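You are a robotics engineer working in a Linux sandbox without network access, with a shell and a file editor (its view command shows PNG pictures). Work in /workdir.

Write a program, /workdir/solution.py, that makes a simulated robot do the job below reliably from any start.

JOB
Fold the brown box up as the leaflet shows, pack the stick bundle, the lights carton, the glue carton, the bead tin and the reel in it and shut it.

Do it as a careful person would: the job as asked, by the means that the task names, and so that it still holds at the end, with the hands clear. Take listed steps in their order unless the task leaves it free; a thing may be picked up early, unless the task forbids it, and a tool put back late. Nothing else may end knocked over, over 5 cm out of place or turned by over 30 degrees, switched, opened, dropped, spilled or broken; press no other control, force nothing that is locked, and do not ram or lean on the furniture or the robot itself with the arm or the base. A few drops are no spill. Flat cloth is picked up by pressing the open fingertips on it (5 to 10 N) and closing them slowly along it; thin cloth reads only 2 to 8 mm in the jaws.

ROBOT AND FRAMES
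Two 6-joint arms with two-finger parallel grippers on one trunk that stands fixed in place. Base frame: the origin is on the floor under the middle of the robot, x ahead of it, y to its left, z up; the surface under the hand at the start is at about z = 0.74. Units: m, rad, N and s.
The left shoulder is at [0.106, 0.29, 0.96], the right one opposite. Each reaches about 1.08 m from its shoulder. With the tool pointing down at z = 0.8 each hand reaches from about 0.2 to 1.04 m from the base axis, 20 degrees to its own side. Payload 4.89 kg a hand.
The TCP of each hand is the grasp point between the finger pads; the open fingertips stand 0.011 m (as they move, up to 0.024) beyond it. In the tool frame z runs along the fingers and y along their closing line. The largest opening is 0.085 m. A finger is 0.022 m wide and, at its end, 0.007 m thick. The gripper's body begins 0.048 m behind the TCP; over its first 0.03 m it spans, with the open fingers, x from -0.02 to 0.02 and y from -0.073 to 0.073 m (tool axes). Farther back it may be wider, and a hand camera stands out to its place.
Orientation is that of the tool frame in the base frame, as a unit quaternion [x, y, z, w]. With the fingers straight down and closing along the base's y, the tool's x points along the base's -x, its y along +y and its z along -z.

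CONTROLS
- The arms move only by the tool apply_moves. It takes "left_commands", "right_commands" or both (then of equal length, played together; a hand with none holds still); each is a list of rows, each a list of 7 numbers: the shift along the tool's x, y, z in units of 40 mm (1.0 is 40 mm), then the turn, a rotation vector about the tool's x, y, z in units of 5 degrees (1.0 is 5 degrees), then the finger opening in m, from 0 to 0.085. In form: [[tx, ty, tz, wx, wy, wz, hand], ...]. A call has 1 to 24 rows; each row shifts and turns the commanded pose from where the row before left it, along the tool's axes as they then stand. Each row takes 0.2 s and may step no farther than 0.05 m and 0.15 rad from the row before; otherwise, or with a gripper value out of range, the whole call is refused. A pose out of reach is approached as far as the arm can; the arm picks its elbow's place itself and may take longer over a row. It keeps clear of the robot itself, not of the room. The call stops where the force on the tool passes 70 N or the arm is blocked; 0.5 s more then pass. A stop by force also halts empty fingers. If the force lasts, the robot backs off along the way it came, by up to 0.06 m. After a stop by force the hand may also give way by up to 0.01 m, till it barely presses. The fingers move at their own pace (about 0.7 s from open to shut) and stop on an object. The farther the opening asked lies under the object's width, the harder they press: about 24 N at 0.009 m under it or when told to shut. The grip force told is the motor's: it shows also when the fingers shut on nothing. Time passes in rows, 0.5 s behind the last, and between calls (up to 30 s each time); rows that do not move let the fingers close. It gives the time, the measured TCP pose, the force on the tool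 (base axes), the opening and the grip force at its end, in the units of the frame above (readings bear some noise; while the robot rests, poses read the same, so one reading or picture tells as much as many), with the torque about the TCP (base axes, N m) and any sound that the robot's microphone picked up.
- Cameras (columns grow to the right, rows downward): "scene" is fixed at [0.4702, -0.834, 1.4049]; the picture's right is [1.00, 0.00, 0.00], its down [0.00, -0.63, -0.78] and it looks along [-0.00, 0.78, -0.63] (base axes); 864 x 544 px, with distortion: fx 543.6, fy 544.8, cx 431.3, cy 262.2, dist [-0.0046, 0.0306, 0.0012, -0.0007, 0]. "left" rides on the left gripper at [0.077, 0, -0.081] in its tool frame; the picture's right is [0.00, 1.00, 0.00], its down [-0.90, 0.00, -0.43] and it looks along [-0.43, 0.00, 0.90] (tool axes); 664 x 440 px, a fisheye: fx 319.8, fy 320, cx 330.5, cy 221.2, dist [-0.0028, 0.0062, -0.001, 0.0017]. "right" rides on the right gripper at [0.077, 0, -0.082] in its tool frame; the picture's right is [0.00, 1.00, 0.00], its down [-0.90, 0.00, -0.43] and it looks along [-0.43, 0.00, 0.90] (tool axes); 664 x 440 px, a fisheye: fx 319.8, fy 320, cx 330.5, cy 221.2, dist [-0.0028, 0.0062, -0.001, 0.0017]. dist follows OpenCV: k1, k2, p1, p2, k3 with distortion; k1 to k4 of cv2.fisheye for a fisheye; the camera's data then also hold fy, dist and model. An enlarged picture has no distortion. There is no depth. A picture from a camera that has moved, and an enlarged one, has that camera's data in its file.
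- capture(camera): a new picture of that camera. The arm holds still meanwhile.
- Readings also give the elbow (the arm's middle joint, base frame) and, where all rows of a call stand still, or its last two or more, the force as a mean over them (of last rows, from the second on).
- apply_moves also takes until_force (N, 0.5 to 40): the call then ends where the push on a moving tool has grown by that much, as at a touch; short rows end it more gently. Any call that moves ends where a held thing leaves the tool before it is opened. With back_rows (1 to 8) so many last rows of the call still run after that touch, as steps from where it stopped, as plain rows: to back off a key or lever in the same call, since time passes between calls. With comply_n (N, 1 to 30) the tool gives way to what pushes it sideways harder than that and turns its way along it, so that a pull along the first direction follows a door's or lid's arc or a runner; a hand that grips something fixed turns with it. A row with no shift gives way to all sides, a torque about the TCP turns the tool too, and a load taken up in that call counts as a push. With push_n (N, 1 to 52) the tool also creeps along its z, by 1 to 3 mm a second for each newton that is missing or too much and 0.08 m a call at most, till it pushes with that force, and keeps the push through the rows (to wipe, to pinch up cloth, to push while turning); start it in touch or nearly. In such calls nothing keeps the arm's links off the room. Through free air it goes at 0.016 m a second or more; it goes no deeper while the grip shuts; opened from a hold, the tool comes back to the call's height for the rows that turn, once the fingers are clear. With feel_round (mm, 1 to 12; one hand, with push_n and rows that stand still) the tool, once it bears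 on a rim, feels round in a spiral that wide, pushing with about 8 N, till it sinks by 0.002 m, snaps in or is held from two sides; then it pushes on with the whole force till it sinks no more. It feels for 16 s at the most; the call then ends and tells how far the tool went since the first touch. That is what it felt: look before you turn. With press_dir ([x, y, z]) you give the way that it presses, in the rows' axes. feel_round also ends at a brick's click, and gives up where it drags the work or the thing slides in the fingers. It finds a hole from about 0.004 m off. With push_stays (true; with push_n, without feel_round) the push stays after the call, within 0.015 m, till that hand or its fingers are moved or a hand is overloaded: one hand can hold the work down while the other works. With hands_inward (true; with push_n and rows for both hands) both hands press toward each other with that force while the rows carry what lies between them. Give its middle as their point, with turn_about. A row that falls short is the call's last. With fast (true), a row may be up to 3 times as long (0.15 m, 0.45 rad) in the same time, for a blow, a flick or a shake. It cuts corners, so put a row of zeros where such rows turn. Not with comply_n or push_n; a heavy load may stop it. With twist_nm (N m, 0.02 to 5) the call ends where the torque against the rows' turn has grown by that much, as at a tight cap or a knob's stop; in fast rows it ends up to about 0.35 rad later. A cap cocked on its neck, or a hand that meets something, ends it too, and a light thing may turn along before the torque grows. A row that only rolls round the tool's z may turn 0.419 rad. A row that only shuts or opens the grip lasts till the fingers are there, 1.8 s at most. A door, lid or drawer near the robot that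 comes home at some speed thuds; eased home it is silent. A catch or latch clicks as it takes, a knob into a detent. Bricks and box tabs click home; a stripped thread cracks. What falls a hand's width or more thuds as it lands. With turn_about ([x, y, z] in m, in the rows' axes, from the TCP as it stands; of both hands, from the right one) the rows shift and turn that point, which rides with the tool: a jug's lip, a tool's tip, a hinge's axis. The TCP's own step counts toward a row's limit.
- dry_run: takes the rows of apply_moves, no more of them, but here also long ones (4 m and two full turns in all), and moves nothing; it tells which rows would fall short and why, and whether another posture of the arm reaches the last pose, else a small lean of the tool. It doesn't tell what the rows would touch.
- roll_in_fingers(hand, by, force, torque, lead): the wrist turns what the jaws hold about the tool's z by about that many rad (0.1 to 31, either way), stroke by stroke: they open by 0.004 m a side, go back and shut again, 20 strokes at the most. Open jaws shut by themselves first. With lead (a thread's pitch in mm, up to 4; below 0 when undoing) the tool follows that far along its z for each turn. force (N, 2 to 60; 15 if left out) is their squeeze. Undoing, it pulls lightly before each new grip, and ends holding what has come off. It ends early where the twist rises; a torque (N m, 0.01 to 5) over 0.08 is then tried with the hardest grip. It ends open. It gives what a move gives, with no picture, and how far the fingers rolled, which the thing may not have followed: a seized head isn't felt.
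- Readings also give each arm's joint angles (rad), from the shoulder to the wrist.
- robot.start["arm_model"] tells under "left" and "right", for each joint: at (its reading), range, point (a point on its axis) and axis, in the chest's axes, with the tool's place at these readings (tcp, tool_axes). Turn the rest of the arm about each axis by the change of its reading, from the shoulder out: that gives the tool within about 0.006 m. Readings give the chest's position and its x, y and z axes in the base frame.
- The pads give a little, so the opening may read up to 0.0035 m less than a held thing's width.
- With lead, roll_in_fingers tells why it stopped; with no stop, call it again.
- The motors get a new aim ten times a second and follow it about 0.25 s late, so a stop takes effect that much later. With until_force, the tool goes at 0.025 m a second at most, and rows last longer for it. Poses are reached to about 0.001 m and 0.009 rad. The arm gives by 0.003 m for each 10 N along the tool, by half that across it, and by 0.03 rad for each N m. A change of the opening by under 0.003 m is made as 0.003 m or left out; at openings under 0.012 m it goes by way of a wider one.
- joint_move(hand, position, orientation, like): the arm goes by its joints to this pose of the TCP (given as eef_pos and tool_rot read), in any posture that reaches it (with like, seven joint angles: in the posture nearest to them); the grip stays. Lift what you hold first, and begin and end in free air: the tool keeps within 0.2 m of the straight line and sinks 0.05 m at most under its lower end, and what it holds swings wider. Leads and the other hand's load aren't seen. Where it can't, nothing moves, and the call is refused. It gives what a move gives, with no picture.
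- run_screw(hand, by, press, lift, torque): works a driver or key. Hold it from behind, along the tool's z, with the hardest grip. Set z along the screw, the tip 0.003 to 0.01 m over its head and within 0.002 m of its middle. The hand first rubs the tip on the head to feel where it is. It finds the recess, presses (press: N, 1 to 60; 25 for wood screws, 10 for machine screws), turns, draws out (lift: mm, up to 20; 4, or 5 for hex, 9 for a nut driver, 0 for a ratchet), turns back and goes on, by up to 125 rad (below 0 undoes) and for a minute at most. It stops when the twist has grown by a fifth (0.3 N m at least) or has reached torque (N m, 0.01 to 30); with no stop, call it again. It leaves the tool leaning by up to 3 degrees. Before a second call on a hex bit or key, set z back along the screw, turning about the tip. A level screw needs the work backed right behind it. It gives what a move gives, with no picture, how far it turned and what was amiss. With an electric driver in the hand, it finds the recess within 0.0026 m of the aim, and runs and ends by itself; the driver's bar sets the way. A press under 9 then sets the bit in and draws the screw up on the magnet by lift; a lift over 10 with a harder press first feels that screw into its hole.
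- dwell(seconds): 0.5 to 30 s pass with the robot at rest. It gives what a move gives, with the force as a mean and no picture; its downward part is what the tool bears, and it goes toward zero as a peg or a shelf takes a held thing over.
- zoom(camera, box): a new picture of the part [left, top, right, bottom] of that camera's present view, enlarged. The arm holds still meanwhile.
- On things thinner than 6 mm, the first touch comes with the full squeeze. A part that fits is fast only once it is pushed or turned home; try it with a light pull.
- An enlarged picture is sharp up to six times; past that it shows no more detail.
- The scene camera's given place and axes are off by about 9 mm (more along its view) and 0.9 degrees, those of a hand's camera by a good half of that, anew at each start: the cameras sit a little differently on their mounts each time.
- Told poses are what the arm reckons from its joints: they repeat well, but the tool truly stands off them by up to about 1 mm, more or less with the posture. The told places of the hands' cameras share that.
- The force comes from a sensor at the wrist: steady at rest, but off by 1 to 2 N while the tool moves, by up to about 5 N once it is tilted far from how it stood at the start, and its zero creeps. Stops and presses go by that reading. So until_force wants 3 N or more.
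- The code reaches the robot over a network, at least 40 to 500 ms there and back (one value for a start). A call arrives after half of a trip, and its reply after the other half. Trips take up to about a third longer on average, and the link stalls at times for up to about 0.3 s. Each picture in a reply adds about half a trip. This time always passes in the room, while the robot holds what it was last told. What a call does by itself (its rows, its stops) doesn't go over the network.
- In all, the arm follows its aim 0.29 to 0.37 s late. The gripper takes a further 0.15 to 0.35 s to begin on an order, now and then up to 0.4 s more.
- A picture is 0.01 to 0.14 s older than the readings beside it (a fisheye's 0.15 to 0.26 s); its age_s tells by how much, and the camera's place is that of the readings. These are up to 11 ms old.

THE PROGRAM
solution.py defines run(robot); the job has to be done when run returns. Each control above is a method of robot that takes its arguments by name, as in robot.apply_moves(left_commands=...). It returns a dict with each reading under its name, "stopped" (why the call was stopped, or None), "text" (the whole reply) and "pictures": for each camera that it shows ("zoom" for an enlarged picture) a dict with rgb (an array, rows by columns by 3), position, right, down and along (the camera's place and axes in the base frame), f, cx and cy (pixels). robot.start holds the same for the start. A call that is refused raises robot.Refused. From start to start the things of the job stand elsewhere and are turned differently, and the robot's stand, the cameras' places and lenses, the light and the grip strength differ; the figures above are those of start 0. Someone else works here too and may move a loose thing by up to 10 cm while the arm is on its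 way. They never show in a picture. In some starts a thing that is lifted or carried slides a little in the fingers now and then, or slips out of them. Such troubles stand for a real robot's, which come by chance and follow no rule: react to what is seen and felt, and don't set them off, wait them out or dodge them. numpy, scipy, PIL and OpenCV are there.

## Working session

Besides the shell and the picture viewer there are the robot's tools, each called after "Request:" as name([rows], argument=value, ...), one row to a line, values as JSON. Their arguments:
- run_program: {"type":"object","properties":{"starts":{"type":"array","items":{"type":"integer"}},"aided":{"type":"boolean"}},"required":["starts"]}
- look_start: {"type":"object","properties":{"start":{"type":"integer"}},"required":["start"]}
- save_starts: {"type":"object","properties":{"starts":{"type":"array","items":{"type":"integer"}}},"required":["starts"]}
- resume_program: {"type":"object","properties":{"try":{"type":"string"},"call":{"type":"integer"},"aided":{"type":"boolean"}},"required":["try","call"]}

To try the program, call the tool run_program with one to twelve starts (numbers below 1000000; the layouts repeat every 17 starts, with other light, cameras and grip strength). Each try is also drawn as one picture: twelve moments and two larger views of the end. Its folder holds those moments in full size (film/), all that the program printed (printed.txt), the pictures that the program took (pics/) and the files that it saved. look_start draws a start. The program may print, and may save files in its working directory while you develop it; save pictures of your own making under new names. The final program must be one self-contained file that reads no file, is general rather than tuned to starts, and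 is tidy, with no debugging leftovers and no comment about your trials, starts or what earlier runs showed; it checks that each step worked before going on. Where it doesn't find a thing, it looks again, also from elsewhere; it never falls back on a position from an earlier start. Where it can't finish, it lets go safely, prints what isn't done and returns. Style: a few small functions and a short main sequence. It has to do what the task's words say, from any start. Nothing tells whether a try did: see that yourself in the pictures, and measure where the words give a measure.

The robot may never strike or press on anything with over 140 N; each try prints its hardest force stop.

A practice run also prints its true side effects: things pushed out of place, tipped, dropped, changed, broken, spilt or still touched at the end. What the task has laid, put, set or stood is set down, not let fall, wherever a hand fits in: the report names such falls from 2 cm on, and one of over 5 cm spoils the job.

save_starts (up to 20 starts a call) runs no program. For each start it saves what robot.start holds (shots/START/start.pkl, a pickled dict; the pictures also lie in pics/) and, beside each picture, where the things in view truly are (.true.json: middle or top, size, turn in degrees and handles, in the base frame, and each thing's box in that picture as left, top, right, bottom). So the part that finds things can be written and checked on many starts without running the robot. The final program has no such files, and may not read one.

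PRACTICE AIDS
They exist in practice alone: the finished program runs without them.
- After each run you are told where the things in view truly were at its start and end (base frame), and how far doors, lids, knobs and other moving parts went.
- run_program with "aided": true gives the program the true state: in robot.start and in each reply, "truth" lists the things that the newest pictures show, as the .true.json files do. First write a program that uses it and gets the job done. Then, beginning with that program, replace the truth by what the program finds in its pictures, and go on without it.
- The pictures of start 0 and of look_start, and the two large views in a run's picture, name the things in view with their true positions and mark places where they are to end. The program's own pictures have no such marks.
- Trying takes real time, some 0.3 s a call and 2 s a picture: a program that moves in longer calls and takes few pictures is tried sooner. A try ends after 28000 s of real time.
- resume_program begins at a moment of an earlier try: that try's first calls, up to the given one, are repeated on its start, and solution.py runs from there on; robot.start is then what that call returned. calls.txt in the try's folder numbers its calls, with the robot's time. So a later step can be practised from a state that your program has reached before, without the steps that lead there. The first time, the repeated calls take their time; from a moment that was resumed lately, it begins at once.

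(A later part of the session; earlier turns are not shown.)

```bash
cd /workdir && ls -la . src dev && cat src/10_motion.py
```

```text
.:
total 92
drwxr-xr-x  9 agent agent  4096 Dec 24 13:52 .
drwxr-xr-x 22 root  root   4096 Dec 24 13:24 ..
drwxr-xr-x  2 agent agent  4096 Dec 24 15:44 __pycache__
drwxr-xr-x  2 agent agent  4096 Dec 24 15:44 dev
drwxr-xr-x  2 agent agent  4096 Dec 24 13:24 pics
drwxr-xr-x 39 agent agent  4096 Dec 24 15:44 runs
drwxr-xr-x 19 agent agent  4096 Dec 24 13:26 shots
-rw-r--r--  1 agent agent 45804 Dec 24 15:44 solution.py
drwxr-xr-x  2 agent agent  4096 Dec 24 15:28 src
drwxr-xr-x  3 agent agent  4096 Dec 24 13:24 start0

dev:
total 2924
drwxr-xr-x 2 agent agent    4096 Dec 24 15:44 .
drwxr-xr-x 9 agent agent    4096 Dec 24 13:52 ..
-rwxr-xr-x 1 agent agent     301 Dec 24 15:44 build.sh
-rw-r--r-- 1 agent agent     989 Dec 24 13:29 cam.py
-rw-r--r-- 1 agent agent    3165 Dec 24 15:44 devlib.py
-rw-r--r-- 1 agent agent    1633 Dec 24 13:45 e1.py
-rw-r--r-- 1 agent agent   12577 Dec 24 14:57 fold_run031.py
-rwxr-xr-x 1 agent agent     241 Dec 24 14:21 l.sh
-rwxr-xr-x 1 agent agent     238 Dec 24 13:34 last.sh
-rw-r--r-- 1 agent agent   11260 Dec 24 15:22 layouts.pkl
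-rw-r--r-- 1 agent agent   11294 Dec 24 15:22 layouts2.pkl
-rw-r--r-- 1 agent agent    4232 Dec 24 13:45 lib0.py
-rw-r--r-- 1 agent agent  222156 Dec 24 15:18 m.png
-rw-r--r-- 1 agent agent 2590828 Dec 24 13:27 m2.png
-rw-r--r-- 1 agent agent    1055 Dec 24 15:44 main.py
-rw-r--r-- 1 agent agent    3305 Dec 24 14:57 main_run031.py
-rw-r--r-- 1 agent agent     605 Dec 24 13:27 mont.py
-rw-r--r-- 1 agent agent    2560 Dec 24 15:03 packopt.py
-rw-r--r-- 1 agent agent    1165 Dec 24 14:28 probe.py
-rw-r--r-- 1 agent agent    1294 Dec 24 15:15 stat1.py
-rw-r--r-- 1 agent agent     400 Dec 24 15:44 state.py
-rw-r--r-- 1 agent agent     507 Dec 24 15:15 t1.py
-rw-r--r-- 1 agent agent     889 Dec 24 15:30 t10.py
-rw-r--r-- 1 agent agent     531 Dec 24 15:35 t11.py
-rw-r--r-- 1 agent agent     532 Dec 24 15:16 t2.py
-rw-r--r-- 1 agent agent     827 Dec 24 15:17 t3.py
-rw-r--r-- 1 agent agent    1800 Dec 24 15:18 t4.py
-rw-r--r-- 1 agent agent    1101 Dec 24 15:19 t5.py
-rw-r--r-- 1 agent agent    1374 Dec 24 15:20 t6.py
-rw-r--r-- 1 agent agent     531 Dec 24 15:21 t7.py
-rw-r--r-- 1 agent agent    2959 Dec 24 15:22 t8.py
-rw-r--r-- 1 agent agent     968 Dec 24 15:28 t9.py
-rw-r--r-- 1 agent agent     742 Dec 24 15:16 vlib.py
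-rw-r--r-- 1 agent agent     829 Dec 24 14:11 x1.py
-rw-r--r-- 1 agent agent    1328 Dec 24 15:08 x2.py
-rw-r--r-- 1 agent agent    1057 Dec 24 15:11 x3.py
-rw-r--r-- 1 agent agent     453 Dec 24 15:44 x4.py

src:
total 60
drwxr-xr-x 2 agent agent 4096 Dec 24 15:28 .
drwxr-xr-x 9 agent agent 4096 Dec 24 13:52 ..
-rw-r--r-- 1 agent agent 7786 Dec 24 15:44 10_motion.py
-rw-r--r-- 1 agent agent 4311 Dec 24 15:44 20_view.py
-rw-r--r-- 1 agent agent 9147 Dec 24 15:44 25_box.py
-rw-r--r-- 1 agent agent 2771 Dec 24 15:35 30_scene.py
-rw-r--r-- 1 agent agent 7510 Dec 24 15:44 35_room.py
-rw-r--r-- 1 agent agent 9982 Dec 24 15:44 40_fold.py
import cv2
import numpy as np
from scipy.optimize import least_squares
from scipy.spatial.transform import Rotation

HANDS = ("left", "right")
SIDES = {"left": 1, "right": -1}
DOWN = np.diag([-1.0, 1.0, -1.0])


class Failed(Exception):
    """A step that could not be done."""


# ---------------------------------------------------------------- poses (mm, degrees)

def sin(degrees):
    return np.sin(np.radians(degrees))


def cos(degrees):
    return np.cos(np.radians(degrees))


def rot(axis, degrees):
    return Rotation.from_euler(axis, degrees, degrees=True).as_matrix()


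def pose(position=(0, 0, 0), rotation=np.eye(3)):
    matrix = np.eye(4)
    matrix[:3, :3], matrix[:3, 3] = rotation, position
    return matrix


def carry(frame, points):
    return np.asarray(points, float) @ frame[:3, :3].T + frame[:3, 3]


def tip_length(opening):
    """How far the fingertips stand beyond the TCP."""
    return np.sqrt(57.15 ** 2 - (opening / 2 - 5.6) ** 2) - 32.65


def tips(frame, point, rotation, opening, at=(0, 0, 0)):
    """Waypoint that puts `at` (tool axes, from midway between the fingertips) on a point of a frame."""
    tcp = np.asarray(point, float) - rotation @ (np.asarray(at, float) + [0, 0, tip_length(opening)])
    return frame @ pose(tcp, rotation), opening


def shifted(waypoint, by):
    return pose(by) @ waypoint[0], waypoint[1]


def unit(vector):
    return vector / np.linalg.norm(vector, axis=-1, keepdims=True)


def leaned(about_x=0.0, about_y=0.0, yaw=0.0):
    return rot("x", about_x) @ rot("y", about_y) @ rot("z", yaw) @ DOWN


def within_reach(hand, frame, point, yaw=0.0, opening=0.0):
    """Waypoint with the fingers down, leaning only as far as the arm needs to reach it with ease."""
    away = frame[:3, :3].T @ ((carry(frame, point) - (60, 420 * SIDES[hand], 0)) * (1, 1, 0))
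    distance = np.linalg.norm(away)
    lean = np.clip((distance - np.clip(distance, 330, 760)) / 266, -0.36, 0.36)
    turn = Rotation.from_rotvec(np.cross(unit(away), (0, 0, 1)) * lean).as_matrix()
    return tips(frame, point, turn @ leaned(yaw=yaw), opening)


def posture(hand, matrix):
    """For TCP poses: the wrist's distance from the arm's base axis, the arm's stretch and its last joint's angle."""
    side = SIDES[hand]
    wrist = matrix[..., :3, 3] - 242 * matrix[..., :3, 2] - (60, 420 * side, 960)
    radius = np.hypot(wrist[..., 0], wrist[..., 1])
    heading = np.arctan2(wrist[..., 1], wrist[..., 0]) + side * np.arcsin(np.minimum(134 / radius, 1))
    across = np.stack([-np.sin(heading), np.cos(heading), 0 * heading], -1)
    axis = unit(np.cross(across, matrix[..., :3, 2]))
    stretch = np.linalg.norm(wrist + 134 * side * across + 100 * axis, axis=-1)
    twist = np.arctan2((axis * matrix[..., :3, 1]).sum(-1), (axis * matrix[..., :3, 0]).sum(-1))
    return radius, stretch, np.degrees(twist)


# ---------------------------------------------------------------- the arms

class Arms:
    """Turns lists of waypoints (TCP pose, opening) into rows and keeps the commanded poses."""

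    def __init__(self, robot):
        self.robot = robot
        self.reading = robot.start
        self.aim = {h: (self.tcp(h), min(85.0, self.opening(h))) for h in HANDS}
        self.mounts = np.zeros((2, 6))
        self.travel_height = 890.0

    def tcp(self, hand):
        rotation = Rotation.from_quat(self.reading[hand + "_tool_rot"]).as_matrix()
        return pose(1000 * np.array(self.reading[hand + "_eef_pos"]), rotation)

    def opening(self, hand):
        return 1000 * self.reading[hand + "_width"]

    def force(self, hand):
        return np.array(self.reading[hand + "_force"])

    def wait(self, seconds):
        self.reading = self.robot.dwell(seconds=seconds)

    def go(self, step=40.0, touch=None, **paths):
        """Move through the waypoints, `step` mm a row. With `touch` (N), tell whether a touch ended it."""
        rows = self._spread({h: p if isinstance(p, list) else [p] for h, p in paths.items()}, step)
        options = {"until_force": touch} if touch else {}
        while rows:
            commands = {h + "_commands": self._commands(h, [r[h] for r in rows[:24]]) for h in rows[0]}
            self.reading = self.robot.apply_moves(**commands, **options)
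            why = self.reading["stopped"]
            self.aim.update(rows[:24][-1])
            if "out of reach" in self.reading["text"]:
                log("REACH", [l for l in self.reading["text"].split("\n") if "out of reach" in l])  # dev
                self.aim = {h: (self.tcp(h), self.aim[h][1]) for h in HANDS}
                raise Failed("a pose was out of the arm's reach")
            if not why:
                rows = rows[24:]
                continue
            log("STOP", why[:150])  # dev
            idle = dict(self.aim)
            self.aim = {h: (self.tcp(h), self.aim[h][1]) for h in HANDS}
            if touch and "as much as was asked" in why:
                return True
            if "left the tool" not in why:
                raise Failed("a move was stopped: " + why)
            rows = [{**idle, **r} for r in rows[int(why.split("row ")[1].split()[0]) - 1:]]
        return False

    def _spread(self, paths, step):
        rows, now = [], {h: self.aim[h] for h in paths}
        for k in range(max(map(len, paths.values()))):
            goal = {h: p[min(k, len(p) - 1)] for h, p in paths.items()}
            shift = {h: goal[h][0][:3, 3] - now[h][0][:3, 3] for h in paths}
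            turn = {h: Rotation.from_matrix(now[h][0][:3, :3].T @ goal[h][0][:3, :3]) for h in paths}
            count = 1 + int(max(max(np.linalg.norm(shift[h]) / step, turn[h].magnitude() / 0.14) for h in paths))
            for part in np.arange(1, count + 1) / count:
                rows.append({h: (pose(now[h][0][:3, 3] + part * shift[h],
                                      now[h][0][:3, :3] @ (turn[h] ** part).as_matrix()),
                                 now[h][1] + part * (goal[h][1] - now[h][1])) for h in paths})
            now = goal
        return rows

    def _commands(self, hand, waypoints):
        commands, before = [], self.aim[hand][0]
        for matrix, opening in waypoints:
            change, before = np.linalg.inv(before) @ matrix, matrix
            turn = Rotation.from_matrix(change[:3, :3]).as_rotvec(degrees=True)
            commands.append([*map(float, change[:3, 3] / 40), *map(float, turn / 5),
                             float(np.clip(opening, 0, 85)) / 1000])
        return commands

    def over(self, hand, waypoint):
        """Path that rises to the travel height, crosses over and comes down on a waypoint."""
        def raised(w):
            return shifted(w, (0, 0, max(0.0, self.travel_height - w[0][2, 3])))
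        (start, opening), goal = raised(self.aim[hand]), raised(waypoint)
        half = Rotation.from_matrix(start[:3, :3].T @ goal[0][:3, :3]) ** 0.5
        middle = pose((start[:3, 3] + goal[0][:3, 3]) / 2, start[:3, :3] @ half.as_matrix())
        if abs(posture(hand, middle)[2] - (posture(hand, start)[2] + posture(hand, goal[0])[2]) / 2) > 90:
            middle = middle @ pose(rotation=rot("z", 180))
        return [(start, opening), (middle, opening), goal, waypoint]

    def glide(self, **paths):
        """Moves through free air and comes to rest; the pose then measured counts as the commanded one."""
        self.go(**{h: path + path[-1:] * 2 for h, path in paths.items()})
        self.aim.update({h: (self.tcp(h), self.aim[h][1]) for h in paths})

    def travel(self, **waypoints):
        self.glide(**{h: self.over(h, w) for h, w in waypoints.items()})

    def rise(self, hand):
        height = max(0.0, self.travel_height - self.aim[hand][0][2, 3])
        self.go(step=20, **{hand: shifted(self.aim[hand], (0, 0, height))})
```

```bash
cd /workdir && cat src/20_view.py src/25_box.py
```

```text
# ---------------------------------------------------------------- pictures

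TABLE_Z = 740.0


def on_table(x, y, angle):
    return pose((x, y, TABLE_Z), rot("z", angle))


def heading(frame):
    return np.degrees(np.arctan2(frame[1, 0], frame[0, 0]))


class View:
    """A hand camera's picture and its colour classes."""

    def __init__(self, picture, hand, mounts):
        self.lens, self.row, self.mounts = picture, HANDS.index(hand), mounts
        self.told = pose(1000 * np.array(picture["position"]),
                         Rotation.from_matrix(np.transpose([picture[k] for k in ("right", "down", "along")])).as_matrix())
        self.rgb = picture["rgb"].astype(np.float32)
        red, green, blue = np.moveaxis(np.log(self.rgb + 5), 2, 0)
        self.warmth, self.greenness = red - blue, green - red
        self.lit = self.rgb.max(2) > 90
        self.tan = self.lit * np.clip((self.warmth - 0.36) / 0.15, -1, 1)
        self.green = (self.rgb.max(2) > 40) * np.clip((self.greenness - 0.1) / 0.08, -1, 1)

    def camera(self):
        mount = self.mounts[self.row]
        return self.told @ pose(mount[:3], Rotation.from_rotvec(mount[3:], degrees=True).as_matrix())

    def project(self, points):
        local, lens = carry(np.linalg.inv(self.camera()), points), self.lens
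        radius = np.hypot(local[..., 0], local[..., 1]) + 1e-9
        angle = np.arctan2(radius, local[..., 2])
        scale = angle * np.polyval([*lens["dist"][::-1], 1], np.minimum(angle, 1.5) ** 2) / radius
        return local[..., :2] * scale[..., None] * (lens["f"], lens["fy"]) + (lens["cx"], lens["cy"])

    def sample(self, layer, pixels):
        return cv2.remap(layer.astype(np.float32), pixels.astype(np.float32), None, cv2.INTER_LINEAR)

    def plan(self, layer, frame, half, cell, height=0.0):
        """A layer as seen from straight above, on a level square round a frame; rows run along its y."""
        steps = np.arange(-(half // cell), half // cell + 1) * cell
        x, y = np.meshgrid(steps, steps)
        return self.sample(layer, self.project(carry(frame, np.dstack([x, y, np.full(x.shape, height)]))))


def snap(arms, hand):
    arms.wait(0.5)
    reply = arms.robot.capture(camera=hand)
    note_truth(reply, hand)  # dev
    return View(reply["pictures"][hand], hand, arms.mounts)


def search(views, layer, points, weights, centre, span, cell, angles):
    """Where near a frame a template of weighted points agrees best with a layer, and how well (1 is fully)."""
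    points = np.asarray(points, float)
    rim, size = int(np.hypot(*points.T[:2]).max() // cell) + 1, 2 * (span // cell) + 1
    plans, best = {}, (-1, centre)
    for z in set(points[:, 2]):
        stack = np.array([v.plan(getattr(v, layer), centre, span + rim * cell, cell, z) for v in views])
        plans[z] = stack.sum(0) / np.maximum((stack != 0).sum(0), 1)
    for angle in angles:
        corners = np.rint((points @ rot("z", angle).T)[:, :2] / cell).astype(int) + rim
        score = sum(w * plans[z][j:j + size, i:i + size] for (i, j), z, w in zip(corners, points[:, 2], weights))
        j, i = np.array(np.unravel_index(score.argmax(), score.shape)) - size // 2
        if score.max() / len(points) > best[0]:
            best = score.max() / len(points), centre @ pose((i * cell, j * cell, 0), rot("z", angle))
    return best[1], best[0]


def border(corners, spacing):
    """Points along a polygon's edges, and the outward normals there."""
    corners = np.asarray(corners, float)
    edges = np.roll(corners, -1, 0) - corners
    sense = np.sign(cv2.contourArea(corners.astype(np.float32), True))
    points, normals = [], []
    for corner, edge in zip(corners, edges):
        count = int(np.ceil(np.linalg.norm(edge) / spacing))
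        points += [(*(corner + edge * (k + 0.5) / count), 0) for k in range(count)]
        normals += [sense * unit(np.array([edge[1], -edge[0], 0]))] * count
    return np.array(points), np.array(normals)


def straddling(points, normals, width):
    """Template of points just inside an outline (weight 1) and just outside it (weight -1)."""
    return np.r_[points - width * normals, points + width * normals], np.repeat([1, -1], len(points))


def rectangle(left, right, low, high):
    return [(left, low), (right, low), (right, high), (left, high)]


# ---------------------------------------------------------------- the box
# Its frame lies under the middle of the base; y points to the front wall, and the lid lies toward -y.

CARD = 3.0
SIDE_X, WALL_Y, EAR_Y, WING_X = 81.3, 86.7, 83.2, 75.7
LID_Y, FLAP_Y, TUCK = -137.8, -300.8, 42.3


def blank():
    """Each panel's parent, crease (a point on it and the way across it) and outline in the flat blank."""
    panels = {
        "base": (None, (0, -WALL_Y), (0, 1), rectangle(-SIDE_X, SIDE_X, -WALL_Y, WALL_Y)),
        "front": ("base", (0, WALL_Y), (0, 1), rectangle(-83, 83, WALL_Y, 137.6)),
        "rim": ("front", (0, 137.6), (0, 1), rectangle(-79, 79, 137.6, 144.4)),
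        "inner": ("rim", (0, 144.4), (0, 1), [(79, 144.4), (76.3, 194), (-76.3, 194), (-79, 144.4)]),
        "back": (None, (0, -WALL_Y), (0, -1), rectangle(-83, 83, LID_Y, -WALL_Y)),
        "lid": ("back", (0, LID_Y), (0, -1), rectangle(-77.5, 77.5, FLAP_Y, LID_Y)),
        "flap": ("lid", (0, FLAP_Y), (0, -1), [(72, FLAP_Y), (-72, FLAP_Y), (-60, -343), (60, -343)])}
    ear = np.array([(84.5, EAR_Y), (131, EAR_Y), (130.7, 123.5), (121, 143), (84.5, 143)])
    wing = np.array([(WING_X, -143.3), (96, -154), (109, -170), (119.4, -192), (119.2, -277.8), (WING_X, -295)])
    for side in (-1, 1):
        panels["tab", side] = "inner", (0, 194), (0, 1), rectangle(side * 30, side * 62, 193, 196.8)
        panels["side", side] = "base", (side * SIDE_X, 0), (side, 0), rectangle(side * SIDE_X, side * 132.8, -84.7, 84.7)
        panels["wing", side] = "lid", (side * WING_X, 0), (side, 0), wing * (side, 1)
        for end in (-1, 1):
            panels["ear", side, end] = ("side", side), (0, end * EAR_Y), (0, end), ear * (side, end)
    return panels


PANELS = blank()
BORDERS = {name: border(panel[3], 6) for name, panel in PANELS.items()}


def folded(frame, angles):
    """For each panel, the matrix that takes it from the flat blank to where it is."""
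    places = {None: frame}
    for name, (parent, point, across, _) in PANELS.items():
        crease = np.array([*point, CARD / 2])
        turn = Rotation.from_rotvec(np.array([across[1], -across[0], 0]) * angles.get(name, 0), degrees=True).as_matrix()
        places[name] = places[parent] @ pose(crease - turn @ crease, turn)
    return places


def silhouette(view, places):
    mask = np.zeros(view.lit.shape, np.uint8)
    for name, (points, _) in BORDERS.items():
        for height in (0, CARD):
            pixels = view.project(carry(places[name], points + (0, 0, height)))
            cv2.fillPoly(mask, [np.rint(16 * pixels).astype(np.int32)], 1, shift=4)
    return cv2.morphologyEx(mask, cv2.MORPH_CLOSE, np.ones((3, 3)))


def find_edges(view, places, reach):
    """Pairs points of the box's outline with card-to-table edges up to `reach` pixels off."""
    mask, steps = silhouette(view, places), np.arange(-reach - 3, reach + 3.1, 0.5)
    parts, pixels, ways = [], [], []
    for name, (points, normals) in BORDERS.items():
        low, high, ahead = (view.project(carry(places[name], points + shift))
                            for shift in (0, (0, 0, CARD), np.cross(normals, (0, 0, 1))))
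        across = unit(ahead - low) @ [[0, 1], [-1, 0]]
        for way in (across, -across):
            upper = ((high - low) * way).sum(1) > 0
            start = np.where(upper[:, None], high, low)
            line = start[:, None] + steps[:, None] * way[:, None]
            outer = ~view.sample(mask, line[:, (steps > 1.6) & (steps < 6)]).any(1)
            warmth, lit = view.sample(view.warmth, line), view.sample(view.lit, line) > 0.5
            drop = warmth[:, 4:-8] - warmth[:, 8:-4]
            valid = lit[:, :-12] & lit[:, 12:] & (warmth[:, :-12] > 0.36) & (abs(warmth[:, 12:] - 0.16) < 0.22)
            peak = (drop * valid - 0.005 * abs(steps[6:-6])).argmax(1)[:, None]
            slope = np.maximum(-np.diff(np.take_along_axis(warmth, peak + np.arange(2, 11), 1)), 1e-6) ** 2
            offset = steps[peak + 6] + slope @ np.arange(-1.75, 2, 0.5)[:, None] / slope.sum(1, keepdims=True)
            good = outer & (np.take_along_axis(drop * valid, peak, 1)[:, 0] > 0.18)
            parts.append((name, (points + np.outer(upper, (0, 0, CARD)))[good]))
            pixels.append((start + offset * way)[good])
            ways.append(way[good])
    return parts, np.concatenate(pixels), np.concatenate(ways)


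def fit(views, frame, angles, calibrate=False):
    """Adjusts the box's place, its folded creases and, if asked, the cameras' mounts to the edges that are seen.

    Returns the frame, the angles and the fewest outline points that lie on an edge in any of the views."""
    loose = [name for name in angles if angles[name] > 5 and name not in ("rim", "inner")]
    spread = np.r_[50, 50, 20, [4] * len(loose), [4, 4, 4, 0.4, 0.4, 0.4] * 2 * calibrate]

    def state(x):
        if calibrate:
            views[0].mounts[:] = x[-12:].reshape(2, 6)
        return frame @ pose((*x[:2], 0), rot("z", x[2])), {**angles, **{n: angles[n] + d for n, d in zip(loose, x[3:])}}

    def misses(x):
        places = folded(*state(x))
        return [((view.project(np.concatenate([carry(places[name], points) for name, points in parts])) - pixels) * ways).sum(1)
                for view, (parts, pixels, ways) in zip(views, edges)]
    x = np.zeros(len(spread))
    for reach in (14, 6, 3):
        edges = [find_edges(view, folded(*state(x)), reach) for view in views]
        x = least_squares(lambda x: np.concatenate(misses(x) + [x / spread]), x, loss="cauchy", f_scale=reach / 4,
                          x_scale=np.minimum(spread, 3), max_nfev=12).x
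    return (*state(x), min(int((abs(miss) < 1.3).sum()) for miss in misses(x)))


def align(view, frame, angles):
    """The box's place to a few millimetres, also if it has been moved some way."""
    shape = (view.plan(silhouette(view, folded(frame, angles)), frame, 520, 4) > 0.5).astype(np.uint8)
    bands = [np.argwhere(band)[::7, ::-1] * 4 - 520
             for band in (shape - cv2.erode(shape, np.ones((7, 7))), cv2.dilate(shape, np.ones((7, 7))) - shape)]
    points = np.pad(np.concatenate(bands), ((0, 0), (0, 1)))
    return search([view], "tan", points, np.repeat([1, -1], [len(b) for b in bands]), frame, 140, 4, range(-30, 31, 2))[0]


def crease_angle(view, frame, angles, name):
    """The angle of a crease at which the box covers most card and least table; the expected one where all are alike."""
    def cover(angle):
        return view.tan[silhouette(view, folded(frame, {**angles, name: angle})) > 0].sum() - abs(angle - angles[name])
    return max(range(0, 41 if name == "base" else 111, 5), key=cover)


class Box:
    """Where the box is and how its panels stand, as the hand cameras last saw it."""

    def __init__(self, arms, frame):
        self.arms, self.frame, self.angles = arms, frame, dict.fromkeys(PANELS, 0.0)

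    def view(self, hand, point, yaw=0.0):
        self.arms.travel(**{hand: within_reach(hand, self.frame, point, yaw)})
        return snap(self.arms, hand)

    def look(self, hand, y=0.0, expected=None):
        """Measures the box anew, and the creases named with their expected angles; tells how far it had moved."""
        low = self.arms.travel_height - TABLE_Z + 40
        for point in ((-10, y, low), (-50, y, low + 70), (30, y, low + 110)):
            view, angles = self.view(hand, point), {**self.angles, **(expected or {})}
            frame, _, agreeing = fit([view], align(view, self.frame, angles), angles)
            for name in expected or {}:
                angles[name] = crease_angle(view, frame, angles, name)
            frame, angles, agreeing = fit([view], frame, angles)
            note_look(self, frame, angles, agreeing)  # dev
            if agreeing >= 45:
                moved = np.linalg.norm(frame[:3, 3] - self.frame[:3, 3]) + 2 * abs(heading(frame) - heading(self.frame))
                self.frame, self.angles = frame, angles
                return moved
        raise Failed("the box could not be made out")

    def park(self, *hands):
        for hand in hands:
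            self.arms.rise(hand)
        self.arms.travel(**{h: within_reach(h, self.frame, (-20, 300 * SIDES[h], 250)) for h in hands})

    def calibrate(self):
        """Finds how the cameras sit on their mounts, from pictures of the blank from far apart and turned about."""
        views = []
        for hand, side in SIDES.items():
            away = np.linalg.inv(self.frame) @ (60, 420 * side, 0, 1)
            facing = np.degrees(np.arctan2(-away[1], -away[0])) + 12 * side
            views += [self.view(hand, (0, y * side - 40, z), yaw)
                      for y, z, yaw in ((210, 230, 0), (60, 260, facing + 100), (60, 260, facing - 100), (-40, 180, 0))]
            self.park(hand)
        self.arms.mounts[:] = 0
        self.frame, _, agreeing = fit(views, align(views[-1], self.frame, self.angles), self.angles, calibrate=True)
        note_look(self, self.frame, self.angles, agreeing); log("mount", self.arms.mounts.ravel())  # dev
        if agreeing < 60:
            raise Failed("the pictures of the blank do not agree")
```

```bash
cd /workdir && cat src/40_fold.py
```

```text
# ---------------------------------------------------------------- folding

class Scoop:
    """Lifts the free edge of a panel with two fingertips and swings the panel about its crease.

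    Its frame lies on the table under the crease, with x pointing from the free edge to the crease."""

    OPENING, SPAN = 30.0, 43.0

    def __init__(self, box, step, most_lean):
        self.arms, self.most_lean, self.angle = box.arms, most_lean, box.angles[step]
        self.hand, point, rotation = STEPS[step][1]
        crease, across = (np.array([*part, 0]) for part in PANELS[step][1:3])
        distance = (point - crease) @ across
        local = pose(point - distance * across, rot("z", np.degrees(np.arctan2(-across[1], -across[0]))))
        self.frame, self.reach, self.upright = box.frame @ local, distance - 18, local[:3, :3].T @ rotation

    def at(self, x, z, yaw=0.0, roll=0.0, lean=0.0, finger=0.0, depth=0.0):
        rotation = rot("z", -yaw) @ rot("x", roll) @ rot("y", -min(lean, self.most_lean)) @ self.upright
        corner = self.upright.T @ (11, finger * self.SPAN / 2, depth)
        return tips(self.frame, (x, finger * self.SPAN / 2, z), rotation, self.OPENING, corner)

    def on_arc(self, angle, short=0.0, lean=0.0, depth=0.0, **how):
        radius = self.reach - short
        return self.at(-radius * cos(angle) - 1.5 * sin(angle), 1.5 + radius * sin(angle) - 1.5 * cos(angle),
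                       lean=lean, depth=depth, **how)

    def go(self, path, step=6.0):
        self.arms.go(step=step, **{self.hand: path})

    def swing(self, arc, step=6.0):
        self.go([self.on_arc(*at) for at in arc], step)

    def push(self):
        return -(self.frame[:3, 0] @ self.arms.force(self.hand))

    def lift_edge(self):
        """One finger presses on the edge and drags it up while the other stays low, swings in and takes over."""
        first = {"yaw": 4.0, "finger": 1}
        self.arms.travel(**{self.hand: self.at(-self.reach - 7, 10, **first)})
        if self.angle > 20:
            return
        self.go(self.at(-self.reach - 6, -0.8, **first), 4)
        show(self.arms, self.frame, "down", [self.hand])  # dev
        idle, x = self.push(), -self.reach + 3.5
        for _ in range(4):
            self.go(self.at(x, -0.8, **first), 4)
            show(self.arms, self.frame, "edge", [self.hand])  # dev
            missing = 13 - (self.push() - idle)
            if missing < 2:
                break
            x += min(missing / 3, 2.5)
        else:
            raise Failed("a fingertip missed the edge of the card")
        roll = np.degrees(np.arcsin(7.5 / self.SPAN))
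        self.go([self.at(x, -0.8 + 7.5 * k / 2, roll=roll * k / 2, **first) for k in (1, 2)]
                + [self.at(x - 3, 8, yaw=-6, roll=roll, lean=6, finger=1)])
        self.frame = self.frame @ pose((x + self.reach - 5, 0, 0))
        self.go([self.on_arc(np.degrees(height / self.reach), short, lean, 6, roll=r, finger=-1, yaw=-10)
                 for height, short, r, lean in ((10, 4.5, roll, 13), (16, 4, roll, 22), (24, 3, 0, 27))])
        show(self.arms, self.frame, "lifted", [self.hand])  # dev


def overfold(box, step, top):
    """Folds a short panel well past its place and holds it there, since it springs back by two fifths."""
    scoop = Scoop(box, step, 0)
    scoop.lift_edge()
    scoop.swing([(48, 2, 0, 7), (60, 0, 0, 9), (72, 0, 0, 10)] + [(a, 11.5) for a in (*range(88, top, 16), top)])
    show(box.arms, scoop.frame, "top", [scoop.hand])  # dev
    box.arms.wait(12)
    scoop.swing([(a, 11.5) for a in range(top - 20, int(0.6 * top) - 35, -15)], 10)


def fold_ear(box, step):
    """Pushes an ear round with a fingertip, low down so that its side wall is not pushed over."""
    (_, side, end), arms, hand = step, box.arms, STEPS[step][1][0]

    def at(angle, lift=0.0):
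        along = np.array([-side * sin(angle), end * cos(angle), 0])
        normal = np.array([side * cos(angle), end * sin(angle), 0])
        lean = np.interp(angle, [-18, 20, 75, 110, 150], [5, 12, 24, 24, 18])
        half = 11 * abs(normal[0]) + 9 * abs(normal[1])
        rotation = Rotation.from_rotvec(np.cross([0, 0, 1], normal) * lean, degrees=True).as_matrix() @ DOWN
        point = np.array([side * (SIDE_X + 1), end * EAR_Y, 5 + half * sin(lean) + lift])
        return tips(box.frame, point + 44 * along + (CARD / 2 + half * cos(lean)) * normal, rotation, 0)
    arms.travel(**{hand: at(-24, 12)})
    arms.go(step=8, **{hand: [at(a) for a in range(-18, 151, 12)]})
    show(arms, box.frame, "ear", [hand])  # dev
    arms.wait(12)
    arms.go(step=12, **{hand: [at(a) for a in range(135, 59, -15)] + [at(60, 80)]})


def raise_front(box, step):
    scoop = Scoop(box, step, 90)
    scoop.lift_edge()
    scoop.swing([(22, 3, 27, 7), (35, 2, 25, 8), (50, 1, 22, 10), (70, 0, 18, 12)] + [(a, 14, 15) for a in (85, 95, 102)], 8)
    box.arms.wait(5)
    scoop.swing([(a, 14, 15) for a in (85, 70, 55, 42)], 10)


def roll_front(box):
    """One finger leads the inner wall over the ears, the other backs the front wall; then they pinch."""
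    def at(y, z, opening, lean=0.0):
        return tips(box.frame, (-35, y, z), rot("y", -15) @ leaned(-lean), opening, (0, -opening / 2, 0))
    arms = box.arms
    if box.angles["inner"] < 20:
        path = [at(WALL_Y + 90 * cos(a) + 10, 90 * sin(a), 50, 10) for a in (box.angles["front"] - 15, 65, 80, 90)]
        path += [at(y, z, 50) for y, z in ((80, 94), (65, 88), (52, 77), (46, 61), (45, 45))]
    else:
        path = [at(y, 77, 60, 40) for y in (100, 72, 54, 44)] + [at(42, 62, 54, 25), at(44, 45, 48, 5)]
    arms.travel(left=path[0])
    box.angles.update(rim=45, inner=55)
    for k, w in enumerate(path[1:]): arms.go(step=6, left=w); trace(arms, box.frame, f"p{k}")  # dev
    arms.go(step=6, left=path[1:])  # final
    for o, z in ((43, 35), (36, 28), (28, 22), (20, 19), (14, 19)): arms.go(step=2.5, left=at(88.5 - o, z, o)); trace(arms, box.frame, f"o{o}")  # dev
    arms.go(step=2.5, left=[at(88.5 - opening, z, opening) for opening, z in ((43, 35), (36, 28), (28, 22), (20, 19), (14, 19))])  # final
    arms.go(left=[(at(79, 20, 9.5)[0], 5.0)] * 4)
    trace(arms, box.frame, "pinch")  # dev
    if arms.opening("left") > 11.5:
        raise Failed("the inner wall did not close on the ears")


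def lock_front(box):
    """Presses the rim of the pinched wall down, so that the tabs go into their slots."""
    def at(y, z):
        return tips(box.frame, (45, y, z), rot("y", 10) @ leaned(15, 0, 90), 0)
    arms = box.arms
    arms.go(step=20, right=shifted(arms.aim["right"], (0, 0, 70)))
    arms.glide(right=[at(20, 110), at(81, 80)])
    idle = arms.force("right")[2]
    for z in range(52, 33, -2):
        arms.go(step=4, right=at(81, z))
        show(arms, box.frame, f"z{z}", ["right"], quiet=True)  # dev
        if arms.force("right")[2] - idle > 42:
            break
    show(arms, box.frame, f"z{z}")  # dev
    arms.go(step=15, right=[at(81, 80), at(-30, 160)])
    arms.go(left=[(arms.aim["left"][0], 30.0)] * 4)


def fold_front(box, step):
    if box.angles["front"] < 35:
        raise_front(box, step)
        box.look("left", 110, {"front": 55})
    if box.angles["front"] < 35:
        raise Failed("the front wall did not come up")
    roll_front(box)
    lock_front(box)
    box.angles.update(rim=90, inner=90)
    box.park("right")


def raise_back(box, step):
    scoop = Scoop(box, step, 90)
    scoop.lift_edge()
    scoop.swing([(a, 2, lean, depth) for a, lean, depth in
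                 ((10, 30, 10), (20, 32, 14), (30, 32, 16), (40, 30, 18), (50, 25, 18), (60, 20, 20), (70, 15, 20))]
                + [(a, 22, 12) for a in (80, 90, 103)], 15)
    box.arms.travel_height = 970
    box.arms.wait(12)
    scoop.swing([(a, 22, 12) for a in (90, 78, 66, 54)] + [(45, 10, 30), (36, 10, 30), (33, -25, 30)], 20)


def lid_sweep(box, step):
    """Waypoints by which the holding hand lays the raised lid flat on the table."""
    _, (x, y, _), rotation = STEPS[step][0]
    return [tips(box.frame, rot("x", -angle) @ (x, y + WALL_Y, 9) - (0, WALL_Y, 0), rotation, 0)
            for angle in (75, 60, 45, 30, 15, 5, 0)]


def level_base(box):
    """Laying the lid flat rocks the tray up; a light push on the front wall brings it back if it stays there."""
    for _ in range(3):
        box.look("right", -40, {"back": 30, "base": 0})
        if box.angles["base"] < 6:
            return
        box.park("right")
        path = [tips(box.frame, rot("x", angle) @ (0, 170, 56) - (0, WALL_Y, 0), leaned(-10, 0, -90), 0)
                for angle in np.linspace(box.angles["base"] + 12, 1, 6)]
        box.arms.travel(left=path[0])
        box.arms.go(step=10, left=path)
        box.park("left")
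    raise Failed("the box stays tipped up")


def fold(box, place, step, action, expected, least):
    """One crease: make room, hold the box down, look, fold, look again and let go."""
    arms, ((holding, point, rotation), (working, *_), *_) = box.arms, STEPS[step]
    on_lid = PANELS[step][0] == "lid"
    beside = (-330 if on_lid else 85 * SIDES[working])
    make_room(box, place, step)
    box.park(working)
    if on_lid:
        sweep = lid_sweep(box, step)
        arms.travel(**{holding: sweep[0]})
        arms.go(step=12, **{holding: sweep})
        arms.go(step=5, **{holding: shifted(sweep[-1], (0, 0, -18))})
        box.angles["back"] = 0
    else:
        press_down(arms, 8, **{holding: tips(box.frame, point, rotation, 0)})
    show(arms, box.frame, "held", [holding])  # dev
    if box.look(working, beside, {"base": 30} if on_lid else None) > 20:
        raise Failed("the box was moved")
    action(box, step)
    box.look(working, beside, {step: expected})
    box.park(working)
    if on_lid:
        arms.go(step=10, **{holding: sweep[::-1]})
    box.park(holding)
    if on_lid:
        level_base(box)
    if box.angles[step] < least:
        raise Failed(f"{step} stands at only {box.angles[step]:.0f} degrees")
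```

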